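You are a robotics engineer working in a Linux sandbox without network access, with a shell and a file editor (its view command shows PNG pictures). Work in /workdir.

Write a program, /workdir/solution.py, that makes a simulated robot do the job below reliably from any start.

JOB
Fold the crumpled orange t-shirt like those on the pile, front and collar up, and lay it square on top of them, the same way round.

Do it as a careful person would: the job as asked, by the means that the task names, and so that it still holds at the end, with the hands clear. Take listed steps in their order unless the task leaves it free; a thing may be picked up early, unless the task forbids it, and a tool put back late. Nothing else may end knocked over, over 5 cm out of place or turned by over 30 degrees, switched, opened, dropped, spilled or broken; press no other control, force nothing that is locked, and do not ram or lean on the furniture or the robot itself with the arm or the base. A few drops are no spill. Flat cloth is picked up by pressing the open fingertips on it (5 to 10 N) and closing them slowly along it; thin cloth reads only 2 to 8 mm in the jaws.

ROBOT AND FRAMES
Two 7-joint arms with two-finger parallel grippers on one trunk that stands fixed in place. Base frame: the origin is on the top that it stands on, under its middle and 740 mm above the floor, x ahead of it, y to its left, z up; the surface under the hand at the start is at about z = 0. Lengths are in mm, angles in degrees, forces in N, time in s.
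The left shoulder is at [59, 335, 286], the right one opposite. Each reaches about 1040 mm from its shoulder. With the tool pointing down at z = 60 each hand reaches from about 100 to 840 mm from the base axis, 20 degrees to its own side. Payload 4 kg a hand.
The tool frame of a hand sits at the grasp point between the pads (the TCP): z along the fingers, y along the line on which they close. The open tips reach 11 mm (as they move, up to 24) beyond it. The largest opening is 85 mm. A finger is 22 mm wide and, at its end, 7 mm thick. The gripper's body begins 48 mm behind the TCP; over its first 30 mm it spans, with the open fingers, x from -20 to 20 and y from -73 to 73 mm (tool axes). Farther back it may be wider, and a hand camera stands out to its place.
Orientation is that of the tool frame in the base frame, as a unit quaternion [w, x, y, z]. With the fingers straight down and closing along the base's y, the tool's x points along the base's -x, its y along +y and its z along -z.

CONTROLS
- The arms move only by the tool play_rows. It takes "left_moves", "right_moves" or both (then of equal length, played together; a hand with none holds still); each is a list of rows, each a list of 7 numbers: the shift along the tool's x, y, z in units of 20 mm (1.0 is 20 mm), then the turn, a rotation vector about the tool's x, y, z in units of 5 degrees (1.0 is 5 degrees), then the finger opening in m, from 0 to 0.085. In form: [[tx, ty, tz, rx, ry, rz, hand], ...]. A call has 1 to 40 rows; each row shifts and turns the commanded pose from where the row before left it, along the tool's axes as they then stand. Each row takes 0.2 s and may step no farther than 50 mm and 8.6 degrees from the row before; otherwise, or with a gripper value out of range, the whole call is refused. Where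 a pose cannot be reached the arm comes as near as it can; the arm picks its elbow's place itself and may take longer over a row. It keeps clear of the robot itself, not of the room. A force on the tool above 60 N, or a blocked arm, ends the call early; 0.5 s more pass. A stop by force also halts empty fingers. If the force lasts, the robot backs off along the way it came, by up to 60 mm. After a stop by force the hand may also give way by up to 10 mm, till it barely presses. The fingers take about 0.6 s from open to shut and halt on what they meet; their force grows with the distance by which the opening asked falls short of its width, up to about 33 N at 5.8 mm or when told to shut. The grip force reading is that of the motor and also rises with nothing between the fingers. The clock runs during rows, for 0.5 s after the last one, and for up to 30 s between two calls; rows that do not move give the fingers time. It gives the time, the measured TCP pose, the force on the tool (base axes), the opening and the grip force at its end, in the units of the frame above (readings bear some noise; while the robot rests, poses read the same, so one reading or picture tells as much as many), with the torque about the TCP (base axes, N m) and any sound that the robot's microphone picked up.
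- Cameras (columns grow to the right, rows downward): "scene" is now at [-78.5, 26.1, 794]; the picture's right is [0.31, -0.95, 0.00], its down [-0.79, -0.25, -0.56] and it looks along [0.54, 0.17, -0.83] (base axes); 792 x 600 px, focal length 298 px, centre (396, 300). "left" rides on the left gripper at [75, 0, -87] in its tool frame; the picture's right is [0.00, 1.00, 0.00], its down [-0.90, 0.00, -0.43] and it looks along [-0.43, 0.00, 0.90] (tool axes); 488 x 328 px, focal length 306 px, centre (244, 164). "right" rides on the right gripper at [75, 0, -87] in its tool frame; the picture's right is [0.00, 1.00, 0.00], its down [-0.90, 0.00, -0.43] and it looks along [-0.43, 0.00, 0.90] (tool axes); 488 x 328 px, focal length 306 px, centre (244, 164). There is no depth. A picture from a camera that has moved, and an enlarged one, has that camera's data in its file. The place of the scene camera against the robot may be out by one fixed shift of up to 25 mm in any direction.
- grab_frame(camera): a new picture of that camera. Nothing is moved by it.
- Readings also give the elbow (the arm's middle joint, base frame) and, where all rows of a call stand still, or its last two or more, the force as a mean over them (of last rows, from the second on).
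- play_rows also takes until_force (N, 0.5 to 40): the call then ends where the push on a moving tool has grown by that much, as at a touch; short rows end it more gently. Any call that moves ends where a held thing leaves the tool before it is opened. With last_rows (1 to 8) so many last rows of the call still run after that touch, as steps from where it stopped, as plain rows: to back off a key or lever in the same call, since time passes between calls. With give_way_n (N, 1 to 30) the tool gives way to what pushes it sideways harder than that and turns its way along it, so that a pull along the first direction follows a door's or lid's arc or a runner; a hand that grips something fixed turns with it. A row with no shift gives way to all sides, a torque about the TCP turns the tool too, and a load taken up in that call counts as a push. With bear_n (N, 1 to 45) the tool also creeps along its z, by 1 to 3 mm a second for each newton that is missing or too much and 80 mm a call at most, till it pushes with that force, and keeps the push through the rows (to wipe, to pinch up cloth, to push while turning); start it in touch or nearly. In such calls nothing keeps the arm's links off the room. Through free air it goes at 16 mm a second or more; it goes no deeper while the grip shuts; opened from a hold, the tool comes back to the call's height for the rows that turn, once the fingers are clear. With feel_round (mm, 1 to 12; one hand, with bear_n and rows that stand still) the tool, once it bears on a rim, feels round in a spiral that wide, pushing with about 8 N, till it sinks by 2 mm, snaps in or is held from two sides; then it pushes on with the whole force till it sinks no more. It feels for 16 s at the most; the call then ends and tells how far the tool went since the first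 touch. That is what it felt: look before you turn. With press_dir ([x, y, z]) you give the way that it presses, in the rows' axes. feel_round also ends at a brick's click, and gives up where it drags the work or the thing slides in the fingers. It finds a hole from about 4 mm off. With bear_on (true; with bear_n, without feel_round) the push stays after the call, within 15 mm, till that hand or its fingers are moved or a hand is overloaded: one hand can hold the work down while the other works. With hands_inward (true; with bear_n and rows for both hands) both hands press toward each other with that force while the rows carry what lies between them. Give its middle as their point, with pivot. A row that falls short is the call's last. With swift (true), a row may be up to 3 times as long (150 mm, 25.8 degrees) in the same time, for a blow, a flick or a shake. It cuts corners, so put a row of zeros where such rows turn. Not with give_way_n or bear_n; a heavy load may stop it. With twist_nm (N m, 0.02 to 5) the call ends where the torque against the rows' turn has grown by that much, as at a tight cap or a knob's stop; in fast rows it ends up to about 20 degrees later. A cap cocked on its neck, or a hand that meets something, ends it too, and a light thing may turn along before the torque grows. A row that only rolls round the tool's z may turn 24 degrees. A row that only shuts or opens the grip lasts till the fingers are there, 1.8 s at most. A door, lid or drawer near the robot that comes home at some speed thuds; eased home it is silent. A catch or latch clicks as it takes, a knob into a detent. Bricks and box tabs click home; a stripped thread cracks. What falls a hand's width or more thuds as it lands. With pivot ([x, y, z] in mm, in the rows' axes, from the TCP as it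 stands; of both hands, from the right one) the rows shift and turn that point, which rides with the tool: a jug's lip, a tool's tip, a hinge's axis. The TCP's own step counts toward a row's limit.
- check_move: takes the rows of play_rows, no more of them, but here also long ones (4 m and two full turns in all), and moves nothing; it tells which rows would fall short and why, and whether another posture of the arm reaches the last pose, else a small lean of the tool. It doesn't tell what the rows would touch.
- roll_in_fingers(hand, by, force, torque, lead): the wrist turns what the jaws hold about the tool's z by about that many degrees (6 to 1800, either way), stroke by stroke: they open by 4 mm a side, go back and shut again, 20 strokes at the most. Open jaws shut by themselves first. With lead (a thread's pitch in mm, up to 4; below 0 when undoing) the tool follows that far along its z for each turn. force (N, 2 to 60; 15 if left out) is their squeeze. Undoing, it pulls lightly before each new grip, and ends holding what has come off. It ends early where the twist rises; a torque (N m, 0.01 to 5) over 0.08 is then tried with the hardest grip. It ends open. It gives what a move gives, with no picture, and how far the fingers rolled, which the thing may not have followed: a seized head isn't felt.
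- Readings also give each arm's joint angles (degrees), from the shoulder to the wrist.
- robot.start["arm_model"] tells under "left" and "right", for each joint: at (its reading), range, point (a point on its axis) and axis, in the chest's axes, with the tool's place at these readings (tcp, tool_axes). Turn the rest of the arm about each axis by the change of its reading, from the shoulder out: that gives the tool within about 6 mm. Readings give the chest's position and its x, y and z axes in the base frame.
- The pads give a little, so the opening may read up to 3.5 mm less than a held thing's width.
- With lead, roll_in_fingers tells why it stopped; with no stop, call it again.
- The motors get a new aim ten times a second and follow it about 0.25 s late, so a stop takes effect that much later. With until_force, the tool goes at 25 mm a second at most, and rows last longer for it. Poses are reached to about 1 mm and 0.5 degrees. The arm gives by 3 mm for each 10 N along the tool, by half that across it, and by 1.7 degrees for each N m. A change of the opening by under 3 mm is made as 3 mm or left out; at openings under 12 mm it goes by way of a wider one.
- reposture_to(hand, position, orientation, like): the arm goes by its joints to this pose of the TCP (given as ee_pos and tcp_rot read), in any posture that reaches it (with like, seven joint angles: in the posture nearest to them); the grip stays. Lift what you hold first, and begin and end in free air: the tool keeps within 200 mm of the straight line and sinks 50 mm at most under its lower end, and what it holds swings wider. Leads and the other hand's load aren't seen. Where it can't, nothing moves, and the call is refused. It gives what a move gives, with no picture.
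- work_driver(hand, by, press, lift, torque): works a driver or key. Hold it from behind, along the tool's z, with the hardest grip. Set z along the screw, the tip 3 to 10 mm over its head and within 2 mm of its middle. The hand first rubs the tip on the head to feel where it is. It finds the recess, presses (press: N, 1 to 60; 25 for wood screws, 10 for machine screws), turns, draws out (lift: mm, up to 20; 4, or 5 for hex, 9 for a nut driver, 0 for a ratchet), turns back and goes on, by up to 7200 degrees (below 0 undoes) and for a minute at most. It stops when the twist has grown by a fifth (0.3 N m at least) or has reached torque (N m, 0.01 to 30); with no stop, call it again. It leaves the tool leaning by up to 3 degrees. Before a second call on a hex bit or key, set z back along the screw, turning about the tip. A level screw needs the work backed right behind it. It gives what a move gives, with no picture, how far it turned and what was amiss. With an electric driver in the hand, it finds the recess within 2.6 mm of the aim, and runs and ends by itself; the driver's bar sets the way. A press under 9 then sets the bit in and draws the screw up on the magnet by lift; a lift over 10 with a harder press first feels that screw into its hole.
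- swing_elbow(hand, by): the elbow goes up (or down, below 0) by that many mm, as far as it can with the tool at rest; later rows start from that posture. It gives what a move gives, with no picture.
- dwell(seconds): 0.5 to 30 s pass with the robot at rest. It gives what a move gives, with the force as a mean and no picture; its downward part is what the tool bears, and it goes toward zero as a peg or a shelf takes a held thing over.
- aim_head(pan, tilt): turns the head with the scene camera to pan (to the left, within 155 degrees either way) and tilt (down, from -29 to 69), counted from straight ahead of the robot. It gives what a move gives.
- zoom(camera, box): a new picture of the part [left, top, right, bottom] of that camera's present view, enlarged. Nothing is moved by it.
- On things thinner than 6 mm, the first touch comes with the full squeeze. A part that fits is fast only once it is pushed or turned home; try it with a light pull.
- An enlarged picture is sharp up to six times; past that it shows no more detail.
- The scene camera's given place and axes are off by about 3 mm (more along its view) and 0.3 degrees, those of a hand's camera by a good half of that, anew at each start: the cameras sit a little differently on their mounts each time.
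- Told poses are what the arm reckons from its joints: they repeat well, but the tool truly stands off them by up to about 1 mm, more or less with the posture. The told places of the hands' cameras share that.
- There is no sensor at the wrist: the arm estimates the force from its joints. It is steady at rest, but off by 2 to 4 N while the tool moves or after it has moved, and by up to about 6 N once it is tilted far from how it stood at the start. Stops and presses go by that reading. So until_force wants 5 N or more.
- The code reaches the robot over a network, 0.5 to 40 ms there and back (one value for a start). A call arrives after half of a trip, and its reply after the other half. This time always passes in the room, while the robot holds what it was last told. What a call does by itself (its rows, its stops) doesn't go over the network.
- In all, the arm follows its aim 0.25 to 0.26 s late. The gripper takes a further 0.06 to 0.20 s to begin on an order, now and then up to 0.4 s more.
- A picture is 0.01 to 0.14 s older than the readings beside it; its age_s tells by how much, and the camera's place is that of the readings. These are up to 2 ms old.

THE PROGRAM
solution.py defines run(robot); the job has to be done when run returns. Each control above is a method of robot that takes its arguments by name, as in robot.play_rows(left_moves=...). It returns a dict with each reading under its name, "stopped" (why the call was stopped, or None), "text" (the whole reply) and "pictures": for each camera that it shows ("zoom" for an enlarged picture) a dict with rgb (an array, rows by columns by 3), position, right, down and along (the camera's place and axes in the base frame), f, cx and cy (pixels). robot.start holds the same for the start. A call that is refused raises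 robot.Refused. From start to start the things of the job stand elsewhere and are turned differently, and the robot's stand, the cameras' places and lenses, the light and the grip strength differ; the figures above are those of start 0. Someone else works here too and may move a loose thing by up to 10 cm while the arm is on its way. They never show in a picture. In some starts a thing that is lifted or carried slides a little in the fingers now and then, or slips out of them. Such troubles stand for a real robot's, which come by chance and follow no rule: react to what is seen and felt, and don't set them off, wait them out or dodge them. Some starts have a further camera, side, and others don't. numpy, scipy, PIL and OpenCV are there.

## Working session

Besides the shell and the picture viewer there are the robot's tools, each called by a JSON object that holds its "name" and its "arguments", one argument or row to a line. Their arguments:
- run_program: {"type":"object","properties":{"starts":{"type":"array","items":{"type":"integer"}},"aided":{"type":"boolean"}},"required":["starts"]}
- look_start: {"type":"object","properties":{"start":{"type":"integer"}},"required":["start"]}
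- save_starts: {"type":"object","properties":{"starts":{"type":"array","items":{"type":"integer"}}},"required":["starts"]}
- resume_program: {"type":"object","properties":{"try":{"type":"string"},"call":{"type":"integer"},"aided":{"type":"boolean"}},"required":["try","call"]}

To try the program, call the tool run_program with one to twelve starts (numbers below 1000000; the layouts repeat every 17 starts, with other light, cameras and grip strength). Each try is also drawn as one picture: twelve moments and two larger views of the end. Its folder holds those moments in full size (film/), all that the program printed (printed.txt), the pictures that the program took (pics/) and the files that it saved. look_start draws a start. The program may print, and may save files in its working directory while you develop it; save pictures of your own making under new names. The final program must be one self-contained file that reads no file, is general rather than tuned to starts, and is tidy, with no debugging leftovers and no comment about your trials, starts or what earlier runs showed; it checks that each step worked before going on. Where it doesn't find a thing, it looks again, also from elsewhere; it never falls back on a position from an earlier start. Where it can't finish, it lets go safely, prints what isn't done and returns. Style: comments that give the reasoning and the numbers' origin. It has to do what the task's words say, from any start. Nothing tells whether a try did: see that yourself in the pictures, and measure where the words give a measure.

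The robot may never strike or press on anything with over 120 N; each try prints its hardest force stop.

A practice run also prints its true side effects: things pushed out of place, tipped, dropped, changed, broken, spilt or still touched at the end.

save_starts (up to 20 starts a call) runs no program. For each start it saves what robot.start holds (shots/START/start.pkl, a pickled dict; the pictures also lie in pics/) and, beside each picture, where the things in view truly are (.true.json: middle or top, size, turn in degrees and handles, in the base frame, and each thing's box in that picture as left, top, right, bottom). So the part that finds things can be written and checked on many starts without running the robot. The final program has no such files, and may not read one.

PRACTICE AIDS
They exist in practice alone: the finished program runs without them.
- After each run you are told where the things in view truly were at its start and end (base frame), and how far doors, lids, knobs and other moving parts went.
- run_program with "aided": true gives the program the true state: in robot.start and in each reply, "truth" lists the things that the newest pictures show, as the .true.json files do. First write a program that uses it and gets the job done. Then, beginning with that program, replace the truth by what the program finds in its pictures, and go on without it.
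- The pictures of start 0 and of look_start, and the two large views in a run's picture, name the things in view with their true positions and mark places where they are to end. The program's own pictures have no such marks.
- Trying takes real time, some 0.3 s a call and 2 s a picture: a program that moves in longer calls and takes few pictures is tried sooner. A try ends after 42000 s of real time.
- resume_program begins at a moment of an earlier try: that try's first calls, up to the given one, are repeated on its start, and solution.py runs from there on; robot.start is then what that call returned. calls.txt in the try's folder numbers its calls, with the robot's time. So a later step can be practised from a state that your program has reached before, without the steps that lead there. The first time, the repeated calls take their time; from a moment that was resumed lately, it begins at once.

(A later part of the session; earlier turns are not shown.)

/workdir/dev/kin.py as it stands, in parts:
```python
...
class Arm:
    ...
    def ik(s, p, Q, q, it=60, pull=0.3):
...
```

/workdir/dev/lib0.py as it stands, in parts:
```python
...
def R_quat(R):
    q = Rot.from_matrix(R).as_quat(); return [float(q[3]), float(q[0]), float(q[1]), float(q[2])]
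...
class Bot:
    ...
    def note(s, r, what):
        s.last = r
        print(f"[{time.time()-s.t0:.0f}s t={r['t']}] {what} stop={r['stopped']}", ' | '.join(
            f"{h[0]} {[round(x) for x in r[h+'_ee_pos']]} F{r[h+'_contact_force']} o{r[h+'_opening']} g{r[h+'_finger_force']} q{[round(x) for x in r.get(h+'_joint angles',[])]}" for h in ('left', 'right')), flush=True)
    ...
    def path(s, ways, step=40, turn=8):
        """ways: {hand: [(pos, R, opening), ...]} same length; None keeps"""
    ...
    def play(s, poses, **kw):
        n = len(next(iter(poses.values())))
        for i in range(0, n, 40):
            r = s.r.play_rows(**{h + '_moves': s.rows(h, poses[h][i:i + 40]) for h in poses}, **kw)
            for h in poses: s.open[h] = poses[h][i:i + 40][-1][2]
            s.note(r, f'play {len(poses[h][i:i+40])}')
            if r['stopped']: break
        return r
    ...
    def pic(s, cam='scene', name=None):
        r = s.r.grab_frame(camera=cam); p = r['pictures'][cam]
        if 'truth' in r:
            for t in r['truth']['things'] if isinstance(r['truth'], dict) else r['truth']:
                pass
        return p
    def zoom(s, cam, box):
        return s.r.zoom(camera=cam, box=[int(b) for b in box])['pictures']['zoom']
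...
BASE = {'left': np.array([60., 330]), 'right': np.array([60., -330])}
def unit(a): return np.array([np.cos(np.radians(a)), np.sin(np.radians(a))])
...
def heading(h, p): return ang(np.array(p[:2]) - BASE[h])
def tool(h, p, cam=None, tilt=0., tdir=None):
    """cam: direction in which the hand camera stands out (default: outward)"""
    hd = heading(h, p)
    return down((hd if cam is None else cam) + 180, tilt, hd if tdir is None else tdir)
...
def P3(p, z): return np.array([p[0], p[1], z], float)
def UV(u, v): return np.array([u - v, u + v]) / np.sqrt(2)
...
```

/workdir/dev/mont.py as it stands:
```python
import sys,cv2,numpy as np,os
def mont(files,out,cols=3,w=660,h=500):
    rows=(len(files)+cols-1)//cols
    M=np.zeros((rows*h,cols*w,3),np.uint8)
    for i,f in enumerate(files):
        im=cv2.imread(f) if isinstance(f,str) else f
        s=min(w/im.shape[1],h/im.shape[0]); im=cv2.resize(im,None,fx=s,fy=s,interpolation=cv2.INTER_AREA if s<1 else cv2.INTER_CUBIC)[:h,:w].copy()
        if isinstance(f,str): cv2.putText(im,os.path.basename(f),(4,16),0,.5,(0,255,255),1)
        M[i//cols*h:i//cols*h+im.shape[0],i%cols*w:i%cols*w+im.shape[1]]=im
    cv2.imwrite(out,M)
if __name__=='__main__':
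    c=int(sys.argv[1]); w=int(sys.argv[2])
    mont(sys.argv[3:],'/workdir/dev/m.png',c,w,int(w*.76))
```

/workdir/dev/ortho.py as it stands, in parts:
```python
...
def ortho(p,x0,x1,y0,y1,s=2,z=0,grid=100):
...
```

```bash
cd /workdir; ls runs/004_start3/pics | grep png | tr '\n' ' '; python3 dev/mont.py 4 500 $(ls runs/004_start3/pics/*.png | tail -n +4); grep -v own runs/004_start3/printed.txt | cut -c1-220 | head -14
```

```text
000_left.png 000_right.png 000_scene.png 002_scene.png 005_left.png 010_left.png 012_scene.png 014_scene.png 016_right.png 020_right.png 021_scene.png 026_scene.png 028_scene.png 030_left.png 034_left.png 035_scene.png 037_scene.png [2s t=2.8] play 7 stop=None l [490, 566, 266] F[-1.1, -0.7, -0.3] o85.3 g0.1 q[-60, 38, -59, 78, 32, 81, -26] | r [374, 42, 285] F[-0.5, -0.3, 1.7] o85.3 g0.0 q[89, 41, 77, 80, -39, 90, 34]
[4s t=4.3] play 5 stop=None l [490, 566, 266] F[-1.0, -0.7, -0.3] o85.3 g0.1 q[-60, 38, -59, 78, 32, 81, -26] | r [325, -141, 299] F[0.8, 0.9, -0.6] o85.3 g0.0 q[108, 24, 102, 106, -25, 80, 34]
[5s t=6.9] play 10 stop=None l [387, 250, 119] F[0.8, -0.4, -0.3] o60.5 g0.1 q[-33, 40, -69, 121, 49, 54, -20] | r [325, -141, 299] F[0.6, 0.9, -0.4] o85.3 g0.0 q[108, 25, 102, 106, -25, 80, 34]
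[13s t=8.0] play 2 stop=None l [387, 250, 40] F[0.1, -1.2, 1.8] o60.5 g0.1 q[-25, 48, -57, 125, 63, 44, -31] | r [325, -141, 299] F[0.5, 0.9, -0.4] o85.3 g0.1 q[108, 25, 102, 106, -25, 80, 34]
[127s t=15.9] play 6 stop=None l [388, 250, 36] F[-0.6, -1.7, 6.9] o8.2 g11.5 q[-24, 48, -56, 126, 64, 43, -31] | r [325, -141, 299] F[0.7, 0.7, -0.4] o85.3 g0.1 q[108, 25, 102, 106, -25, 80, 34]
[154s t=18.2] play 9 stop=None l [388, 176, 417] F[0.3, -0.4, -2.9] o7.1 g9.1 q[-71, 18, -118, 95, 24, 76, -24] | r [325, -141, 299] F[0.6, 0.7, -0.4] o85.3 g0.0 q[108, 25, 102, 106, -25, 80, 34]
lowest 3 L 235.10000000000002
[186s t=21.7] play 13 stop=None l [404, 189, 93] F[-0.9, -1.3, 0.1] o6.8 g8.4 q[-10, 35, -45, 117, 37, 42, -36] | r [325, -141, 299] F[0.6, 0.8, -0.5] o85.3 g0.2 q[108, 25, 102, 106, -25, 80, 34]
[218s t=24.8] play 13 stop=None l [404, 189, 94] F[-0.9, -1.2, 0.2] o6.8 g8.1 q[-9, 35, -45, 117, 37, 42, -36] | r [326, 36, 119] F[0.7, -1.9, -0.8] o45.2 g0.1 q[83, 38, 46, 102, -33, 55, 112]
[230s t=25.9] play 3 stop=None l [404, 189, 94] F[-0.9, -1.2, 0.1] o6.8 g9.1 q[-9, 35, -45, 117, 37, 42, -36] | r [328, 36, 30] F[1.2, -0.1, -0.4] o45.2 g0.1 q[79, 46, 38, 106, -41, 42, 118]
[316s t=33.4] play 6 stop=None l [404, 189, 94] F[-1.2, -1.6, -0.1] o6.8 g9.3 q[-9, 35, -45, 117, 37, 42, -36] | r [329, 38, 26] F[1.9, 0.3, 6.6] o8.8 g3.2 q[78, 46, 37, 106, -42, 41, 118]
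[368s t=37.9] play 13 stop=None l [376, 543, 301] F[-0.1, -0.5, 0.4] o60.5 g0.0 q[-66, 15, -41, 94, 10, 75, -11] | r [329, 38, 26] F[1.4, -0.1, 7.1] o4.8 g23.4 q[78, 46, 37, 106, -42, 41, 118]
[412s t=41.5] play 15 stop=None l [376, 543, 301] F[-0.1, -0.4, 0.4] o60.5 g0.0 q[-66, 15, -41, 94, 10, 75, -11] | r [391, 179, 655] F[0.6, -1.0, -1.2] o4.8 g22.3 q[103, 15, 71, 56, -31, 65, 17]
[429s t=43.7] play 5 stop=None l [376, 543, 301] F[-0.2, -0.4, 0.5] o60.5 g0.1 q[-66, 15, -41, 94, 10, 75, -11] | r [474, 288, 659] F[1.2, -1.9, -2.8] o4.8 g22.3 q[58, 40, 60, 2, -59, 83, 0]
```

View /workdir/dev/m.png

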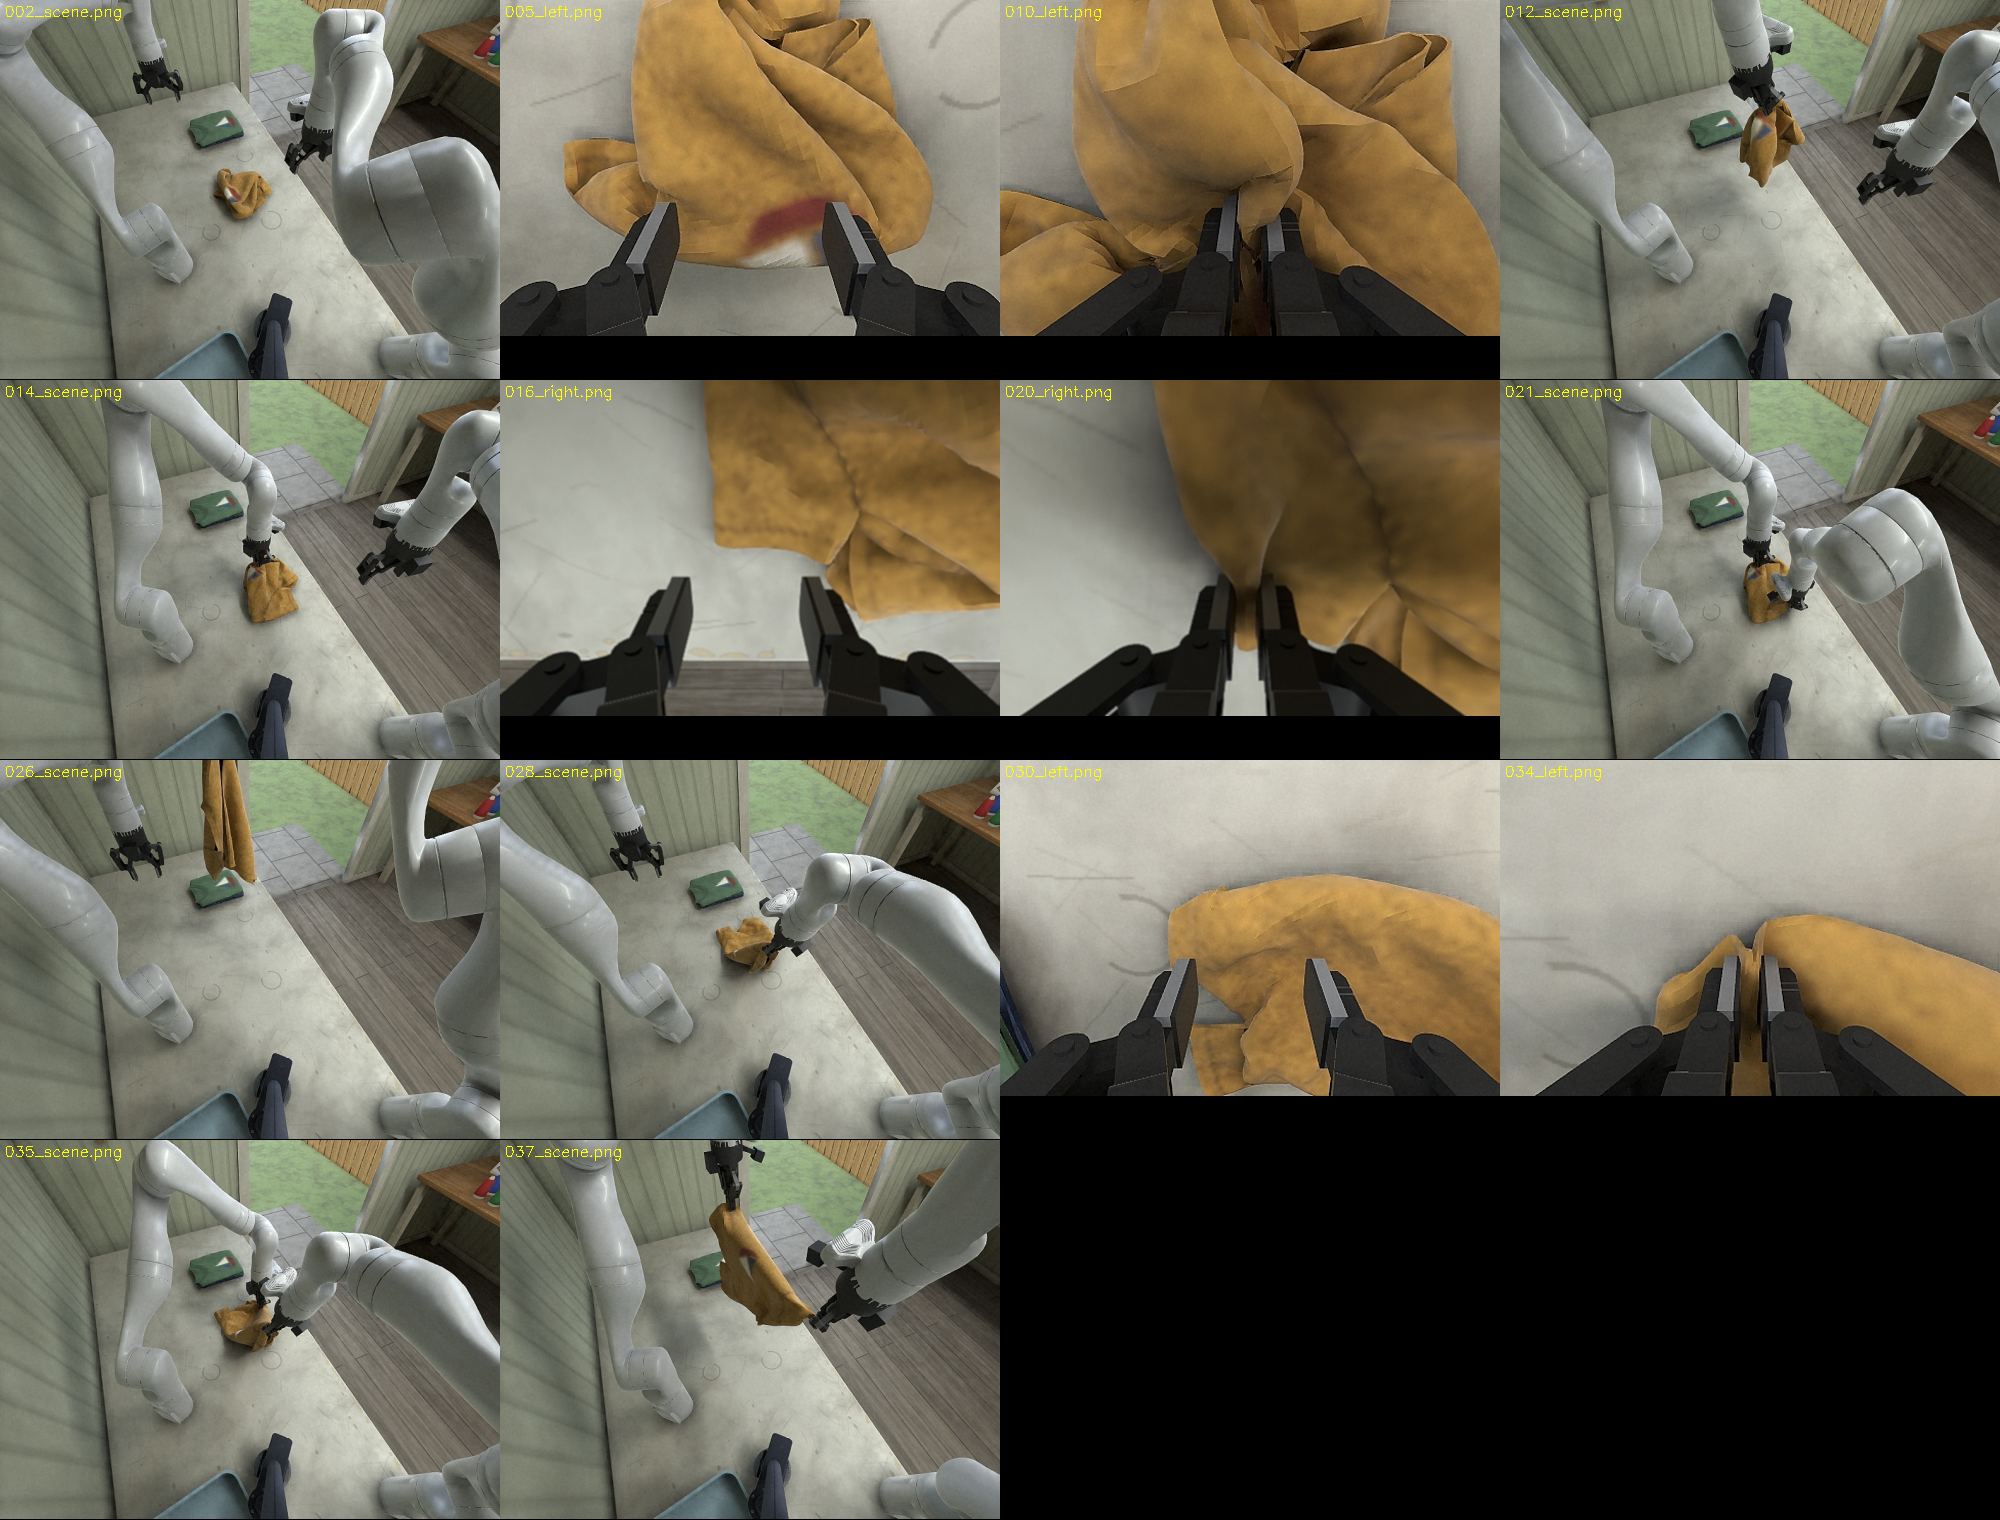

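```bash
cd /workdir; cat > dev/e3.py <<'E'
def repost(b, h, p, R, q):
    try:
        r = b.r.reposture_to(hand=h, position=[float(x) for x in p], orientation=R_quat(R), like=[float(x) for x in q]); b.note(r, 'repost'); return r
    except b.r.Refused as e: print('REFUSED', e)
def run(robot):
    b = Bot(robot); log = []
    A = {h: Arm(robot.start, h) for h in BASE}
    def neutral(h, p, R):
        sg = -1 if h == 'left' else 1
        return A[h].ik(np.array(p, float), R, [sg * heading(h, p), 20, 0, 90, 0, 60, 0])[0]
    standB = robot.start['left_ee_pos'][1] < 100
    c = np.array([380., -20]) if standB else np.array([400., 170])
    def go(h, p, R, **k):
        q0 = b.last[h + '_joint angles']; ps = b.path({h: [(p, R)]}, **k)
        t0 = b.last['t']; b.play(ps); log.append((h, q0, ps[h], b.last[h + '_joint angles'], b.last['t'] - t0))
    for h, s in (('left', 1), ('right', -1)):
        p = P3(c + [0, s * 250], 300); R = tool(h, p); q = neutral(h, p, R); print('want', q.round())
        r = repost(b, h, p, R, q)
        if h == 'left': print(r['text'])
    for h, s in (('left', 1), ('right', -1)):
        p = P3(c + [0, s * 250], 300); hd = heading(h, p)
        go(h, p + [0, 0, 2], tool(h, p))
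        for a in (45, 90, 0, -90, 0): go(h, p, tool(h, p, hd + a))
        for q in (c + [0, s * 60], c + [-130, s * 60], c + [100, s * 100], c + [0, s * 250]):
            go(h, P3(q, 150), tool(h, q))
        go(h, P3(c + [0, s * 60], 520), tool(h, c + [0, s * 60], None, 35))
        go(h, p, tool(h, p))
    pickle.dump(log, open('log.pkl', 'wb'))
    h = 'left'; p = np.array([380., 100]) if standB else UV(520, 130)
    go(h, P3(p, 60), tool(h, p))
    for w in (.085, .06, .04, .02, 0):
        b.go(left=[(P3(p, 34), None, w), (None,), (None,), (None,)])
        b.go(step=3, left=[(P3(p, 0),)], until_force=6)
        b.note(robot.dwell(seconds=.5), 'touch')
    b.go(left=[(P3(p, 34), None, .04), (None,), (None,), (None,)])
    for z in (24, 22, 20, 18):
        b.go(left=[(P3(p, z),)])
    b.go(left=[(None, None, .02), (None, None, 0)])
    b.go(left=[(P3(p, 300), None, .085)])
    print(robot.check_move(left_moves=[[0, 0, -30, 0, 0, 0, .085], [0, 0, 30, 0, 0, 0, .085]]))
    h = 'right' if standB else 'left'; pile = np.array([129., -555]) if standB else np.array([655., 484])
    for d in (0, 60, 120):
        p = P3(pile + unit(heading(h, pile)) * (d-40 if not standB else d), 300)
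        go(h, p, tool(h, p, None, 20 if not standB else 0)); b.pic(h)
    b.zoom(h, [94, 40, 394, 240])
    for pan, tilt in ((0, 69), (60, 30), (-60, 30), (0, 0)):
        b.note(robot.aim_head(pan=pan, tilt=tilt), 'head'); b.pic()
E
cat dev/lib0.py dev/kin.py dev/e3.py > solution.py; python3 -c "import solution"
```

```text
(no output)
```

{"name": "run_program", "arguments": {
  "starts": [0,2]
}}

```text
start 0: the program ran to its end; ended at 109 s after 65 calls; force stops 0; side effects: none; picture: runs/005_start0/film.png
truly, at the start (base frame, mm): small t-shirt middle [428.0, 216.0, 24.0], its own corners (two of the hem, then the upper outer ends) [[401.0, 156.0, 1.0], [504.0, 195.0, 1.0], [391.0, 270.0, 1.0], [475.0, 189.0, 11.0]], the middle of its top edge [387.0, 221.0, 2.0], 22% lying open; folded small t-shirt middle [655.0, 484.0, 31.0], turned 46.0 degrees; folded small t-shirt middle [661.0, 489.0, 10.0], turned 44.0 degrees
truly, at the end (base frame, mm): small t-shirt middle [428.0, 216.0, 24.0], its own corners (two of the hem, then the upper outer ends) [[401.0, 156.0, 1.0], [504.0, 195.0, 1.0], [391.0, 270.0, 1.0], [475.0, 189.0, 11.0]], the middle of its top edge [387.0, 221.0, 2.0], 22% lying open; folded small t-shirt middle [655.0, 484.0, 31.0], turned 46.0 degrees; folded small t-shirt middle [661.0, 489.0, 10.0], turned 44.0 degrees
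 -80, 300] F[0.1, -0.2, 0.3] o85.3 g0.2 q[35, 16, -2, 88, 1, 75, -1]
[61s t=92.8] play 1 stop=None l [276, 460, 23] F[0.0, 2.2, 8.5] o40.0 g0.7 q[-31, 31, 1, 143, -6, 6, 6] | r [399, -80, 300] F[0.3, -0.2, 0.4] o85.3 g0.1 q[35, 16, -2, 88, 1, 75, -1]
[61s t=93.5] play 1 stop=None l [276, 460, 22] F[-1.3, 2.9, 19.9] o41.0 g2.9 q[-30, 32, 1, 143, -6, 6, 6] | r [399, -80, 300] F[0.3, -0.2, 0.6] o85.3 g0.0 q[35, 16, -2, 88, 1, 75, -1]
[63s t=95.7] play 2 stop=None l [276, 459, 24] F[-1.1, 1.4, 24.5] o0.0 g26.5 q[-30, 31, 1, 143, -6, 6, 6] | r [399, -80, 300] F[0.4, -0.5, 0.3] o85.3 g0.0 q[35, 16, -2, 88, 1, 75, -1]
[64s t=97.6] play 7 stop=None l [275, 460, 291] F[-1.8, 2.2, -2.6] o85.3 g0.1 q[-24, -7, 6, 116, 1, 70, 0] | r [399, -80, 300] F[0.4, -0.4, 0.0] o85.3 g0.0 q[35, 16, -2, 88, 1, 76, -1]
{'stopped': None, 'text': 'left hand would fall short: row 1, 2 (row 1: joint 6 at its end (1 is at the shoulder); short by 348.0 mm and 0.0 degrees; another posture of the arm reaches the last pose)', 'left hand would fall short': 'row 1, 2 (row 1: joint 6 at its end (1 is at the shoulder); short by 348.0 mm and 0.0 degrees; another posture of the arm reaches the last pose)', 'pictures': {}}
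[66s t=100.0] play 9 stop=None l [617, 474, 298] F[0.2, 3.0, -2.3] o85.3 g0.0 q[-15, 24, 0, 82, 0, 55, 0] | r [399, -80, 300] F[0.3, -0.5, -0.1] o85.3 g0.0 q[35, 16, -2, 88, 1, 75, -1]
[67s t=100.9] play 2 stop=None l [675, 489, 299] F[-0.8, 2.1, -2.9] o85.3 g0.1 q[-14, 32, 0, 68, -1, 61, 1] | r [399, -80, 300] F[0.4, -0.5, 0.0] o85.3 g0.1 q[35, 16, -2, 88, 1, 75, -1]
[67s t=101.8] play 2 stop=None l [732, 505, 301] F[0.4, 1.4, -1.0] o85.3 g0.0 q[-15, 41, -1, 52, 1, 68, -1] | r [399, -80, 300] F[0.5, -0.6, 0.0] o85.3 g0.0 q[35, 16, -2, 88, 1, 75, -1]
[69s t=103.1] head stop=None l [732, 505, 301] F[-1.0, 1.4, -2.3] o85.3 g0.0 q[-15, 40, -1, 52, 1, 67, -1] | r [399, -80, 300] F[0.4, -0.5, -0.1] o85.3 g0.1 q[35, 16, -2, 88, 1, 75, -1]
[70s t=104.8] head stop=None l [732, 505, 301] F[-1.0, 1.2, -2.4] o85.3 g0.1 q[-15, 40, -1, 52, 1, 67, -1] | r [399, -80, 300] F[0.3, -0.5, 0.1] o85.3 g0.0 q[35, 16, -2, 88, 1, 75, -1]
[72s t=107.2] head stop=None l [732, 505, 301] F[-1.0, 1.3, -2.5] o85.3 g0.1 q[-15, 40, -1, 52, 1, 67, -1] | r [399, -80, 300] F[0.3, -0.3, -0.1] o85.3 g0.1 q[35, 16, -2, 88, 1, 75, -1]
[74s t=109.0] head stop=None l [732, 505, 301] F[-1.0, 1.3, -2.4] o85.3 g0.1 q[-15, 40, -1, 52, 1, 67, -1] | r [399, -80, 300] F[0.5, -0.4, -0.2] o85.3 g0.1 q[35, 16, -2, 88, 1, 75, -1]

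start 2: the program ran to its end; ended at 116 s after 65 calls; force stops 0; side effects: none; picture: runs/005_start2/film.png
truly, at the start (base frame, mm): small t-shirt middle [160.0, -136.0, 24.0], its own corners (two of the hem, then the upper outer ends) [[168.0, -70.0, 1.0], [81.0, -137.0, 1.0], [210.0, -177.0, 1.0], [107.0, -122.0, 11.0]], the middle of its top edge [200.0, -129.0, 2.0], 22% lying open
truly, at the end (base frame, mm): small t-shirt middle [160.0, -136.0, 24.0], its own corners (two of the hem, then the upper outer ends) [[168.0, -70.0, 1.0], [81.0, -137.0, 1.0], [210.0, -177.0, 1.0], [107.0, -122.0, 11.0]], the middle of its top edge [200.0, -129.0, 2.0], 22% lying open; folded small t-shirt middle [129.0, -555.0, 31.0], turned -89.0 degrees; folded small t-shirt middle [128.0, -563.0, 10.0], turned -91.0 degrees; shallow wash basket middle [458.0, 340.0, 28.0], turned -82.0 degrees
.3, 5.8] o40.1 g0.0 q[31, 39, -6, 116, 8, 25, -8] | r [382, -269, 300] F[-0.5, -0.3, -0.5] o85.3 g0.1 q[8, 4, -3, 104, 0, 72, 0]
[63s t=98.5] play 1 stop=None l [381, 100, 22] F[-0.7, -1.4, 14.6] o41.1 g2.0 q[31, 39, -6, 116, 8, 25, -8] | r [382, -269, 300] F[-0.5, -0.3, -0.6] o85.3 g0.1 q[8, 4, -3, 104, 0, 72, 0]
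[65s t=100.3] play 2 stop=stopped in row 1 (left hand): the held thing left the tool; the commanded pose is now the measured one l [381, 98, 24] F[0.7, -0.2, 1.0] o19.7 g0.3 q[31, 38, -6, 116, 8, 26, -8] | r [382, -269, 300] F[-0.5, -0.3, -0.5] o85.3 g0.0 q[8, 4, -3, 104, 0, 72, 0]
[66s t=102.2] play 7 stop=None l [379, 102, 299] F[-0.2, 0.8, -0.5] o85.3 g0.0 q[27, 13, -11, 94, 2, 74, -2] | r [382, -269, 300] F[-0.6, -0.3, -0.6] o85.3 g0.0 q[8, 4, -3, 104, 0, 72, 0]
{'stopped': None, 'text': 'left hand would fall short: row 1, 2 (row 1: joint 6 at its end (1 is at the shoulder); short by 372.0 mm and 0.0 degrees; another posture of the arm reaches the last pose)', 'left hand would fall short': 'row 1, 2 (row 1: joint 6 at its end (1 is at the shoulder); short by 372.0 mm and 0.0 degrees; another posture of the arm reaches the last pose)', 'pictures': {}}
[68s t=105.7] play 11 stop=None l [379, 102, 299] F[-0.4, 0.7, -0.1] o85.3 g0.0 q[27, 13, -11, 93, 2, 74, -2] | r [130, -555, 299] F[1.2, 0.8, 1.5] o85.3 g0.0 q[-27, -13, 37, 117, 8, 74, -13]
[69s t=106.8] play 2 stop=None l [379, 102, 299] F[-0.5, 0.7, -0.3] o85.3 g0.2 q[27, 13, -11, 93, 2, 74, -2] | r [146, -613, 299] F[0.8, 1.6, 0.4] o85.3 g0.0 q[-27, -2, 45, 110, 1, 72, -1]
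[71s t=108.5] play 2 stop=None l [379, 102, 299] F[-0.3, 0.8, -0.1] o85.3 g0.1 q[27, 13, -11, 93, 2, 74, -2] | r [165, -669, 301] F[1.5, 1.5, -0.4] o85.3 g0.0 q[-32, 9, 48, 101, -7, 74, 9]
[72s t=109.8] head stop=None l [379, 102, 299] F[-0.3, 0.8, -0.1] o85.3 g0.1 q[27, 13, -11, 93, 2, 74, -2] | r [165, -669, 301] F[1.5, 1.4, -0.3] o85.3 g0.0 q[-32, 9, 48, 101, -7, 74, 9]
[75s t=111.6] head stop=None l [379, 102, 299] F[-0.2, 0.7, 0.0] o85.3 g0.0 q[27, 13, -11, 93, 2, 74, -2] | r [165, -669, 301] F[1.5, 1.4, -0.5] o85.3 g0.1 q[-32, 9, 48, 101, -7, 74, 9]
[77s t=114.1] head stop=None l [379, 102, 299] F[-0.4, 0.9, -0.2] o85.3 g0.0 q[27, 13, -11, 93, 2, 74, -2] | r [165, -669, 301] F[1.5, 1.5, -0.4] o85.3 g0.0 q[-32, 9, 48, 101, -7, 74, 9]
[79s t=115.8] head stop=None l [379, 102, 299] F[-0.5, 0.7, -0.1] o85.3 g0.1 q[27, 13, -11, 93, 2, 74, -2] | r [165, -669, 301] F[1.4, 1.5, -0.4] o85.3 g0.0 q[-32, 9, 48, 101, -7, 74, 9]
```

```bash
cd /workdir; cut -c1-200 runs/005_start0/printed.txt
```

```text
want [-15.   7.  -0. 100.   0.  73.   0.]
[5s t=7.7] repost stop=None l [400, 420, 300] F[-1.2, 1.6, -1.2] o85.3 g0.1 q[-12, 7, 4, 100, 0, 73, 1] | r [375, 26, 328] F[0.4, 0.0, 0.3] o85.3 g0.1 q[52, 23, 6, 74, -3, 84, 134]
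t: 7.7
left_ee_pos: [399.9, 420.2, 300.0]
left_tcp_rot: [-0.001, 0.992, 0.129, -0.001]
left_contact_force: [-1.2, 1.6, -1.2]
left_ft_torque: [-0.11, -0.13, 0.07]
left_opening: 85.3
left_finger_force: 0.1
left_joint angles: [-11.8, 7.0, 3.6, 100.4, -0.4, 72.7, 0.6]
left_elbow: [109.8, 345.9, 703.1]
right_ee_pos: [375.3, 26.1, 327.9]
right_tcp_rot: [-0.001, 0.0, 1.0, 0.001]
right_contact_force: [0.4, 0.0, 0.3]
right_ft_torque: [0.01, 0.07, 0.02]
right_opening: 85.3
right_finger_force: 0.1
right_joint angles: [52.3, 22.7, 6.3, 73.9, -2.6, 83.5, 133.8]
right_elbow: [163.9, -204.0, 674.0]
chest position: [-0.2, 0.2, 285.9]
chest axes: [[1.0, 0.0, 0.0], [0.0, 1.0, 0.0], [0.0, 0.0, 1.0]]
head pan, tilt: [17.8, 55.6]
want [36. 16.  0. 88. -0. 75.  0.]
[10s t=15.1] repost stop=None l [400, 420, 300] F[-1.2, 1.4, -1.1] o85.3 g0.1 q[-12, 7, 4, 100, 0, 73, 1] | r [400, -80, 300] F[-0.9, 0.5, 1.2] o85.3 g0.0 q[36, 16, -1, 88, 0, 75, 0]
[10s t=15.8] play 1 stop=None l [400, 420, 302] F[-0.9, 2.1, -0.1] o85.3 g0.1 q[-12, 7, 4, 100, 0, 73, 1] | r [400, -80, 300] F[-0.9, 0.3, 1.1] o85.3 g0.1 q[36, 16, -1, 88, 0, 75, 0]
[11s t=17.5] play 6 stop=None l [400, 420, 300] F[0.9, 1.6, -2.3] o85.3 g0.1 q[-9, 7, 8, 101, -2, 73, -43] | r [400, -80, 300] F[-1.0, 0.4, 1.2] o85.3 g0.0 q[36, 16, -1, 88, 0, 75, 0]
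[13s t=19.2] play 6 stop=None l [400, 420, 300] F[-0.8, 1.7, -1.6] o85.3 g0.0 q[-5, 7, 11, 101, -1, 72, -88] | r [400, -80, 300] F[-0.9, 0.6, 1.1] o85.3 g0.0 q[36, 16, -1, 88, 0, 75, 0]
[14s t=22.1] play 12 stop=None l [400, 420, 300] F[0.5, 2.9, -2.1] o85.3 g0.1 q[-12, 7, 4, 100, -1, 73, 1] | r [400, -80, 300] F[-0.8, 0.4, 1.2] o85.3 g0.1 q[36, 16, -1, 88, 0, 75, 0]
[17s t=25.1] play 12 stop=None l [400, 420, 300] F[-0.3, 1.6, -2.2] o85.3 g0.0 q[-18, 7, -3, 100, 1, 73, 90] | r [400, -80, 300] F[-0.9, 0.5, 1.1] o85.3 g0.1 q[36, 16, -1, 88, 0, 75, 0]
[18s t=27.9] play 12 stop=None l [400, 420, 300] F[-0.1, 2.2, -1.3] o85.3 g0.0 q[-11, 7, 5, 100, -1, 73, 1] | r [400, -80, 300] F[-0.9, 0.5, 1.0] o85.3 g0.1 q[36, 16, -1, 88, 0, 75, 0]
[20s t=29.9] play 7 stop=None l [399, 229, 150] F[-0.5, 1.2, 0.5] o85.3 g0.0 q[6, 19, -13, 117, 6, 44, -6] | r [400, -80, 300] F[-0.8, 0.4, 1.1] o85.3 g0.0 q[36, 16, -1, 88, 0, 75, 0]
[21s t=31.3] play 4 stop=None l [270, 232, 150] F[1.5, 0.7, -0.4] o85.3 g0.0 q[8, 6, -18, 136, 3, 38, -3] | r [400, -80, 300] F[-1.0, 0.3, 1.0] o85.3 g0.1 q[36, 16, -1, 88, 0, 75, 0]
[22s t=33.2] play 6 stop=None l [501, 270, 150] F[-0.4, 1.3, -2.2] o85.3 g0.0 q[2, 29, -8, 100, 5, 52, -4] | r [400, -80, 300] F[-0.7, 0.4, 1.1] o85.3 g0.1 q[36, 16, -1, 88, 0, 75, 0]
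[23s t=34.7] play 5 stop=None l [398, 419, 150] F[-0.6, 0.3, -1.3] o85.3 g0.1 q[-15, 18, 0, 118, 0, 44, -1] | r [400, -80, 300] F[-1.0, 0.5, 1.1] o85.3 g0.0 q[36, 16, -1, 88, 0, 75, 0]
[25s t=37.5] play 11 stop=None l [400, 230, 520] F[-0.5, 1.7, -2.6] o85.3 g0.0 q[-6, -18, -12, 91, -10, 72, 10] | r [400, -80, 300] F[-0.8, 0.5, 0.9] o85.3 g0.0 q[36, 16, -1, 88, 0, 75, 0]
[26s t=39.8] play 8 stop=None l [400, 420, 300] F[0.0, 1.6, -1.9] o85.3 g0.0 q[-16, 8, -1, 100, 0, 73, 0] | r [400, -79, 300] F[-1.0, 0.3, 1.2] o85.3 g0.0 q[36, 16, -1, 88, 0, 75, 0]
[27s t=40.5] play 1 stop=None l [400, 419, 300] F[-0.2, 1.3, -1.9] o85.3 g0.0 q[-16, 7, -1, 100, 0, 73, 0] | r [400, -80, 302] F[-0.7, 1.1, 1.7] o85.3 g0.0 q[36, 16, 0, 88, 0, 76, 0]
[28s t=42.2] play 6 stop=None l [400, 419, 300] F[0.0, 1.4, -2.0] o85.3 g0.0 q[-16, 7, -1, 100, 0, 73, 0] | r [400, -80, 300] F[1.0, -1.2, 0.8] o85.3 g0.2 q[30, 17, -9, 88, 3, 75, 42]
[29s t=43.9] play 6 stop=None l [400, 419, 300] F[-0.4, 1.5, -1.9] o85.3 g0.0 q[-16, 7, -1, 100, 0, 73, 0] | r [400, -80, 300] F[0.3, -0.6, 0.5] o85.3 g0.2 q[24, 17, -17, 88, 5, 76, 85]
[30s t=46.9] play 12 stop=None l [400, 419, 300] F[0.1, 1.5, -1.9] o85.3 g0.1 q[-16, 7, -1, 100, 0, 73, 0] | r [400, -80, 300] F[-0.4, 0.6, 0.8] o85.3 g0.1 q[34, 16, -2, 89, 0, 75, 0]
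[32s t=49.8] play 12 stop=None l [400, 419, 300] F[-0.1, 1.5, -1.9] o85.3 g0.0 q[-16, 7, -1, 100, 0, 73, 0] | r [400, -80, 300] F[-0.7, 0.4, 0.4] o85.3 g0.0 q[46, 16, 14, 89, -4, 75, -86]
[34s t=52.7] play 12 stop=None l [400, 419, 300] F[-0.1, 1.7, -2.1] o85.3 g0.0 q[-16, 7, -1, 100, 0, 73, 0] | r [400, -80, 300] F[0.7, 0.4, 0.6] o85.3 g0.0 q[35, 16, -2, 88, 1, 75, 0]
[35s t=54.6] play 7 stop=None l [400, 420, 300] F[-0.1, 1.5, -2.0] o85.3 g0.1 q[-16, 7, -1, 100, 0, 73, 0] | r [399, 111, 150] F[-0.3, -0.6, 0.6] o85.3 g0.0 q[49, 42, -6, 76, 4, 63, -3]
[36s t=56.0] play 4 stop=None l [400, 419, 300] F[-0.1, 1.6, -1.9] o85.3 g0.0 q[-16, 7, -1, 100, 0, 73, 0] | r [270, 109, 150] F[0.4, -0.5, 0.8] o85.3 g0.0 q[58, 33, -10, 92, 7, 55, -6]
[38s t=58.5] play 6 stop=None l [400, 419, 300] F[-0.1, 1.6, -2.0] o85.3 g0.0 q[-16, 7, -1, 100, 0, 73, 0] | r [500, 70, 148] F[-0.3, -0.8, 0.5] o85.3 g0.1 q[40, 47, -4, 66, 3, 68, -1]
[39s t=60.0] play 5 stop=None l [400, 419, 300] F[-0.2, 1.6, -1.9] o85.3 g0.2 q[-16, 7, -1, 100, 0, 73, 0] | r [398, -80, 150] F[0.1, -0.8, -0.2] o85.3 g0.1 q[34, 26, -3, 105, 2, 49, -2]
[41s t=63.5] play 11 stop=None l [400, 419, 300] F[0.0, 1.6, -1.9] o85.3 g0.1 q[-16, 7, -1, 100, 0, 73, 0] | r [403, 112, 519] F[-0.5, 0.9, 0.6] o85.3 g0.0 q[43, 11, -12, 66, 3, 69, -2]
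[43s t=66.3] play 8 stop=None l [400, 419, 300] F[-0.2, 1.2, -1.9] o85.3 g0.0 q[-16, 7, -1, 100, 0, 73, 0] | r [399, -80, 300] F[0.4, -0.1, 0.4] o85.3 g0.1 q[35, 16, -2, 88, 1, 75, -1]
[44s t=68.3] play 7 stop=None l [276, 460, 59] F[-1.0, 1.8, -0.9] o85.3 g0.1 q[-29, 23, 3, 141, -5, 16, 6] | r [399, -80, 300] F[0.4, -0.1, 0.4] o85.3 g0.0 q[35, 16, -2, 88, 1, 75, -1]
[45s t=69.7] play 4 stop=None l [277, 460, 34] F[0.1, 2.4, -0.6] o85.3 g0.2 q[-30, 29, 1, 142, -6, 8, 6] | r [399, -80, 300] F[0.2, -0.2, 0.4] o85.3 g0.1 q[35, 16, -2, 88, 1, 75, -1]
[47s t=72.3] play 12 stop=stopped in row 11 (left hand): the force on the tool changed by as much as was asked; the commanded pose now lies on the row's line, as far along as the tool got l [276, 460,
[48s t=73.3] touch stop=None l [276, 460, 11] F[1.5, 0.3, -1.0] o85.3 g0.1 q[-31, 34, 0, 143, -6, 3, 7] | r [399, -80, 300] F[0.2, -0.1, 0.4] o85.3 g0.0 q[35, 16, -2, 88, 1, 75, -1]
[48s t=74.6] play 4 stop=None l [276, 460, 34] F[-0.8, 0.7, -1.6] o60.5 g0.0 q[-30, 29, 1, 142, -6, 8, 6] | r [399, -80, 300] F[0.2, -0.2, 0.5] o85.3 g0.1 q[35, 16, -2, 88, 1, 75, -1]
[50s t=76.6] play 12 stop=stopped in row 7 (left hand): the force on the tool changed by as much as was asked; the commanded pose now lies on the row's line, as far along as the tool got l [276, 460, 
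[50s t=77.6] touch stop=None l [276, 460, 19] F[0.6, 2.1, -0.1] o60.5 g0.0 q[-31, 32, 1, 143, -6, 5, 7] | r [399, -80, 300] F[0.2, -0.2, 0.5] o85.3 g0.1 q[35, 16, -2, 88, 1, 75, -1]
[51s t=78.9] play 4 stop=None l [276, 460, 34] F[0.8, 0.3, -1.6] o40.3 g0.0 q[-30, 29, 2, 142, -6, 8, 6] | r [399, -80, 300] F[0.2, -0.1, 0.5] o85.3 g0.1 q[35, 16, -2, 88, 1, 75, -1]
[52s t=80.6] play 12 stop=stopped in row 6 (left hand): the force on the tool changed by as much as was asked; the commanded pose now lies on the row's line, as far along as the tool got l [276, 459, 
[53s t=81.6] touch stop=None l [276, 459, 23] F[1.7, 0.9, -1.9] o40.3 g0.1 q[-31, 31, 1, 143, -6, 6, 6] | r [399, -80, 300] F[0.1, -0.3, 0.5] o85.3 g0.1 q[35, 16, -2, 88, 1, 75, -1]
[54s t=82.9] play 4 stop=None l [276, 459, 34] F[-1.0, 1.8, -3.0] o20.5 g0.0 q[-30, 29, 2, 142, -6, 8, 6] | r [399, -80, 300] F[0.2, -0.2, 0.4] o85.3 g0.1 q[35, 16, -2, 88, 1, 75, -1]
[55s t=84.4] play 12 stop=stopped in row 5 (left hand): the force on the tool changed by as much as was asked; the commanded pose now lies on the row's line, as far along as the tool got l [276, 459, 
[56s t=85.4] touch stop=None l [276, 459, 24] F[-0.1, 2.7, -0.7] o20.5 g0.1 q[-30, 31, 1, 143, -6, 6, 6] | r [399, -80, 300] F[0.3, -0.2, 0.5] o85.3 g0.0 q[35, 16, -2, 88, 1, 75, -1]
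[56s t=86.7] play 4 stop=None l [275, 460, 33] F[0.0, 1.6, -1.1] o0.0 g23.3 q[-30, 29, 2, 142, -6, 8, 6] | r [399, -80, 300] F[0.2, -0.1, 0.3] o85.3 g0.0 q[35, 16, -2, 88, 1, 75, -1]
[58s t=88.4] play 12 stop=stopped in row 6 (left hand): the force on the tool changed by as much as was asked; the commanded pose now lies on the row's line, as far along as the tool got l [276, 460, 
[59s t=89.4] touch stop=None l [276, 460, 24] F[-0.7, 3.0, -2.5] o0.0 g24.0 q[-31, 31, 1, 143, -6, 6, 6] | r [399, -80, 300] F[0.3, -0.3, 0.3] o85.3 g0.1 q[35, 16, -2, 88, 1, 75, -1]
[59s t=90.7] play 4 stop=None l [276, 459, 34] F[-1.2, 2.7, -3.0] o40.0 g0.0 q[-30, 29, 2, 142, -6, 8, 6] | r [399, -80, 300] F[0.4, -0.1, 0.5] o85.3 g0.1 q[35, 16, -2, 88, 1, 75, -1]
[60s t=91.4] play 1 stop=None l [275, 460, 23] F[-0.9, 2.8, -0.1] o40.0 g0.1 q[-31, 31, 1, 143, -6, 6, 6] | r [399, -80, 300] F[0.2, -0.1, 0.3] o85.3 g0.1 q[35, 16, -2, 88, 1, 75, -1]
[60s t=92.2] play 1 stop=None l [276, 460, 23] F[-0.5, 2.5, 1.2] o40.0 g0.1 q[-31, 31, 1, 143, -6, 6, 6] | r [399, -80, 300] F[0.1, -0.2, 0.3] o85.3 g0.2 q[35, 16, -2, 88, 1, 75, -1]
[61s t=92.8] play 1 stop=None l [276, 460, 23] F[0.0, 2.2, 8.5] o40.0 g0.7 q[-31, 31, 1, 143, -6, 6, 6] | r [399, -80, 300] F[0.3, -0.2, 0.4] o85.3 g0.1 q[35, 16, -2, 88, 1, 75, -1]
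[61s t=93.5] play 1 stop=None l [276, 460, 22] F[-1.3, 2.9, 19.9] o41.0 g2.9 q[-30, 32, 1, 143, -6, 6, 6] | r [399, -80, 300] F[0.3, -0.2, 0.6] o85.3 g0.0 q[35, 16, -2, 88, 1, 75, -1]
[63s t=95.7] play 2 stop=None l [276, 459, 24] F[-1.1, 1.4, 24.5] o0.0 g26.5 q[-30, 31, 1, 143, -6, 6, 6] | r [399, -80, 300] F[0.4, -0.5, 0.3] o85.3 g0.0 q[35, 16, -2, 88, 1, 75, -1]
[64s t=97.6] play 7 stop=None l [275, 460, 291] F[-1.8, 2.2, -2.6] o85.3 g0.1 q[-24, -7, 6, 116, 1, 70, 0] | r [399, -80, 300] F[0.4, -0.4, 0.0] o85.3 g0.0 q[35, 16, -2, 88, 1, 76, -1]
{'stopped': None, 'text': 'left hand would fall short: row 1, 2 (row 1: joint 6 at its end (1 is at the shoulder); short by 348.0 mm and 0.0 degrees; another posture of the arm reaches the last pose)'
[66s t=100.0] play 9 stop=None l [617, 474, 298] F[0.2, 3.0, -2.3] o85.3 g0.0 q[-15, 24, 0, 82, 0, 55, 0] | r [399, -80, 300] F[0.3, -0.5, -0.1] o85.3 g0.0 q[35, 16, -2, 88, 1, 75, -1]
[67s t=100.9] play 2 stop=None l [675, 489, 299] F[-0.8, 2.1, -2.9] o85.3 g0.1 q[-14, 32, 0, 68, -1, 61, 1] | r [399, -80, 300] F[0.4, -0.5, 0.0] o85.3 g0.1 q[35, 16, -2, 88, 1, 75, -1]
[67s t=101.8] play 2 stop=None l [732, 505, 301] F[0.4, 1.4, -1.0] o85.3 g0.0 q[-15, 41, -1, 52, 1, 68, -1] | r [399, -80, 300] F[0.5, -0.6, 0.0] o85.3 g0.0 q[35, 16, -2, 88, 1, 75, -1]
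[69s t=103.1] head stop=None l [732, 505, 301] F[-1.0, 1.4, -2.3] o85.3 g0.0 q[-15, 40, -1, 52, 1, 67, -1] | r [399, -80, 300] F[0.4, -0.5, -0.1] o85.3 g0.1 q[35, 16, -2, 88, 1, 75, -1]
[70s t=104.8] head stop=None l [732, 505, 301] F[-1.0, 1.2, -2.4] o85.3 g0.1 q[-15, 40, -1, 52, 1, 67, -1] | r [399, -80, 300] F[0.3, -0.5, 0.1] o85.3 g0.0 q[35, 16, -2, 88, 1, 75, -1]
[72s t=107.2] head stop=None l [732, 505, 301] F[-1.0, 1.3, -2.5] o85.3 g0.1 q[-15, 40, -1, 52, 1, 67, -1] | r [399, -80, 300] F[0.3, -0.3, -0.1] o85.3 g0.1 q[35, 16, -2, 88, 1, 75, -1]
[74s t=109.0] head stop=None l [732, 505, 301] F[-1.0, 1.3, -2.4] o85.3 g0.1 q[-15, 40, -1, 52, 1, 67, -1] | r [399, -80, 300] F[0.5, -0.4, -0.2] o85.3 g0.1 q[35, 16, -2, 88, 1, 75, -1]
```

```bash
cd /workdir; cat > dev/load.py <<'E'
import json,cv2,numpy as np
def load(f):
    p={k:(np.array(v) if isinstance(v,list) else v) for k,v in json.load(open(f[:-4]+'.json')).items()}
    p['rgb']=cv2.imread(f)[...,::-1].copy(); return p
E
ls runs/005_start2/pics/*.png | tr '\n' ' '; python3 - <<'E'
import sys,glob; sys.path.insert(0,'dev')
from load import *; from ortho import *; from mont import mont
f=sorted(glob.glob('runs/005_start2/pics/*.png'))[3:]; g=sorted(glob.glob('runs/005_start0/pics/*.png'))[3:]
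o=[ortho(load(f[1]),-40,300,-720,-380,.6,42,50)[...,::-1], ortho(load(g[1]),490,830,310,650,.6,42,50)[...,::-1]]
mont(o+[f[0],f[4],f[6],g[4],g[5],g[7]],'dev/m.png',4,500,500)
E
```

```text
runs/005_start2/pics/000_left.png runs/005_start2/pics/000_right.png runs/005_start2/pics/000_scene.png runs/005_start2/pics/069_right.png runs/005_start2/pics/071_right.png runs/005_start2/pics/073_right.png runs/005_start2/pics/074_zoom.png runs/005_start2/pics/076_scene.png runs/005_start2/pics/078_scene.png runs/005_start2/pics/080_scene.png runs/005_start2/pics/082_scene.png 
```

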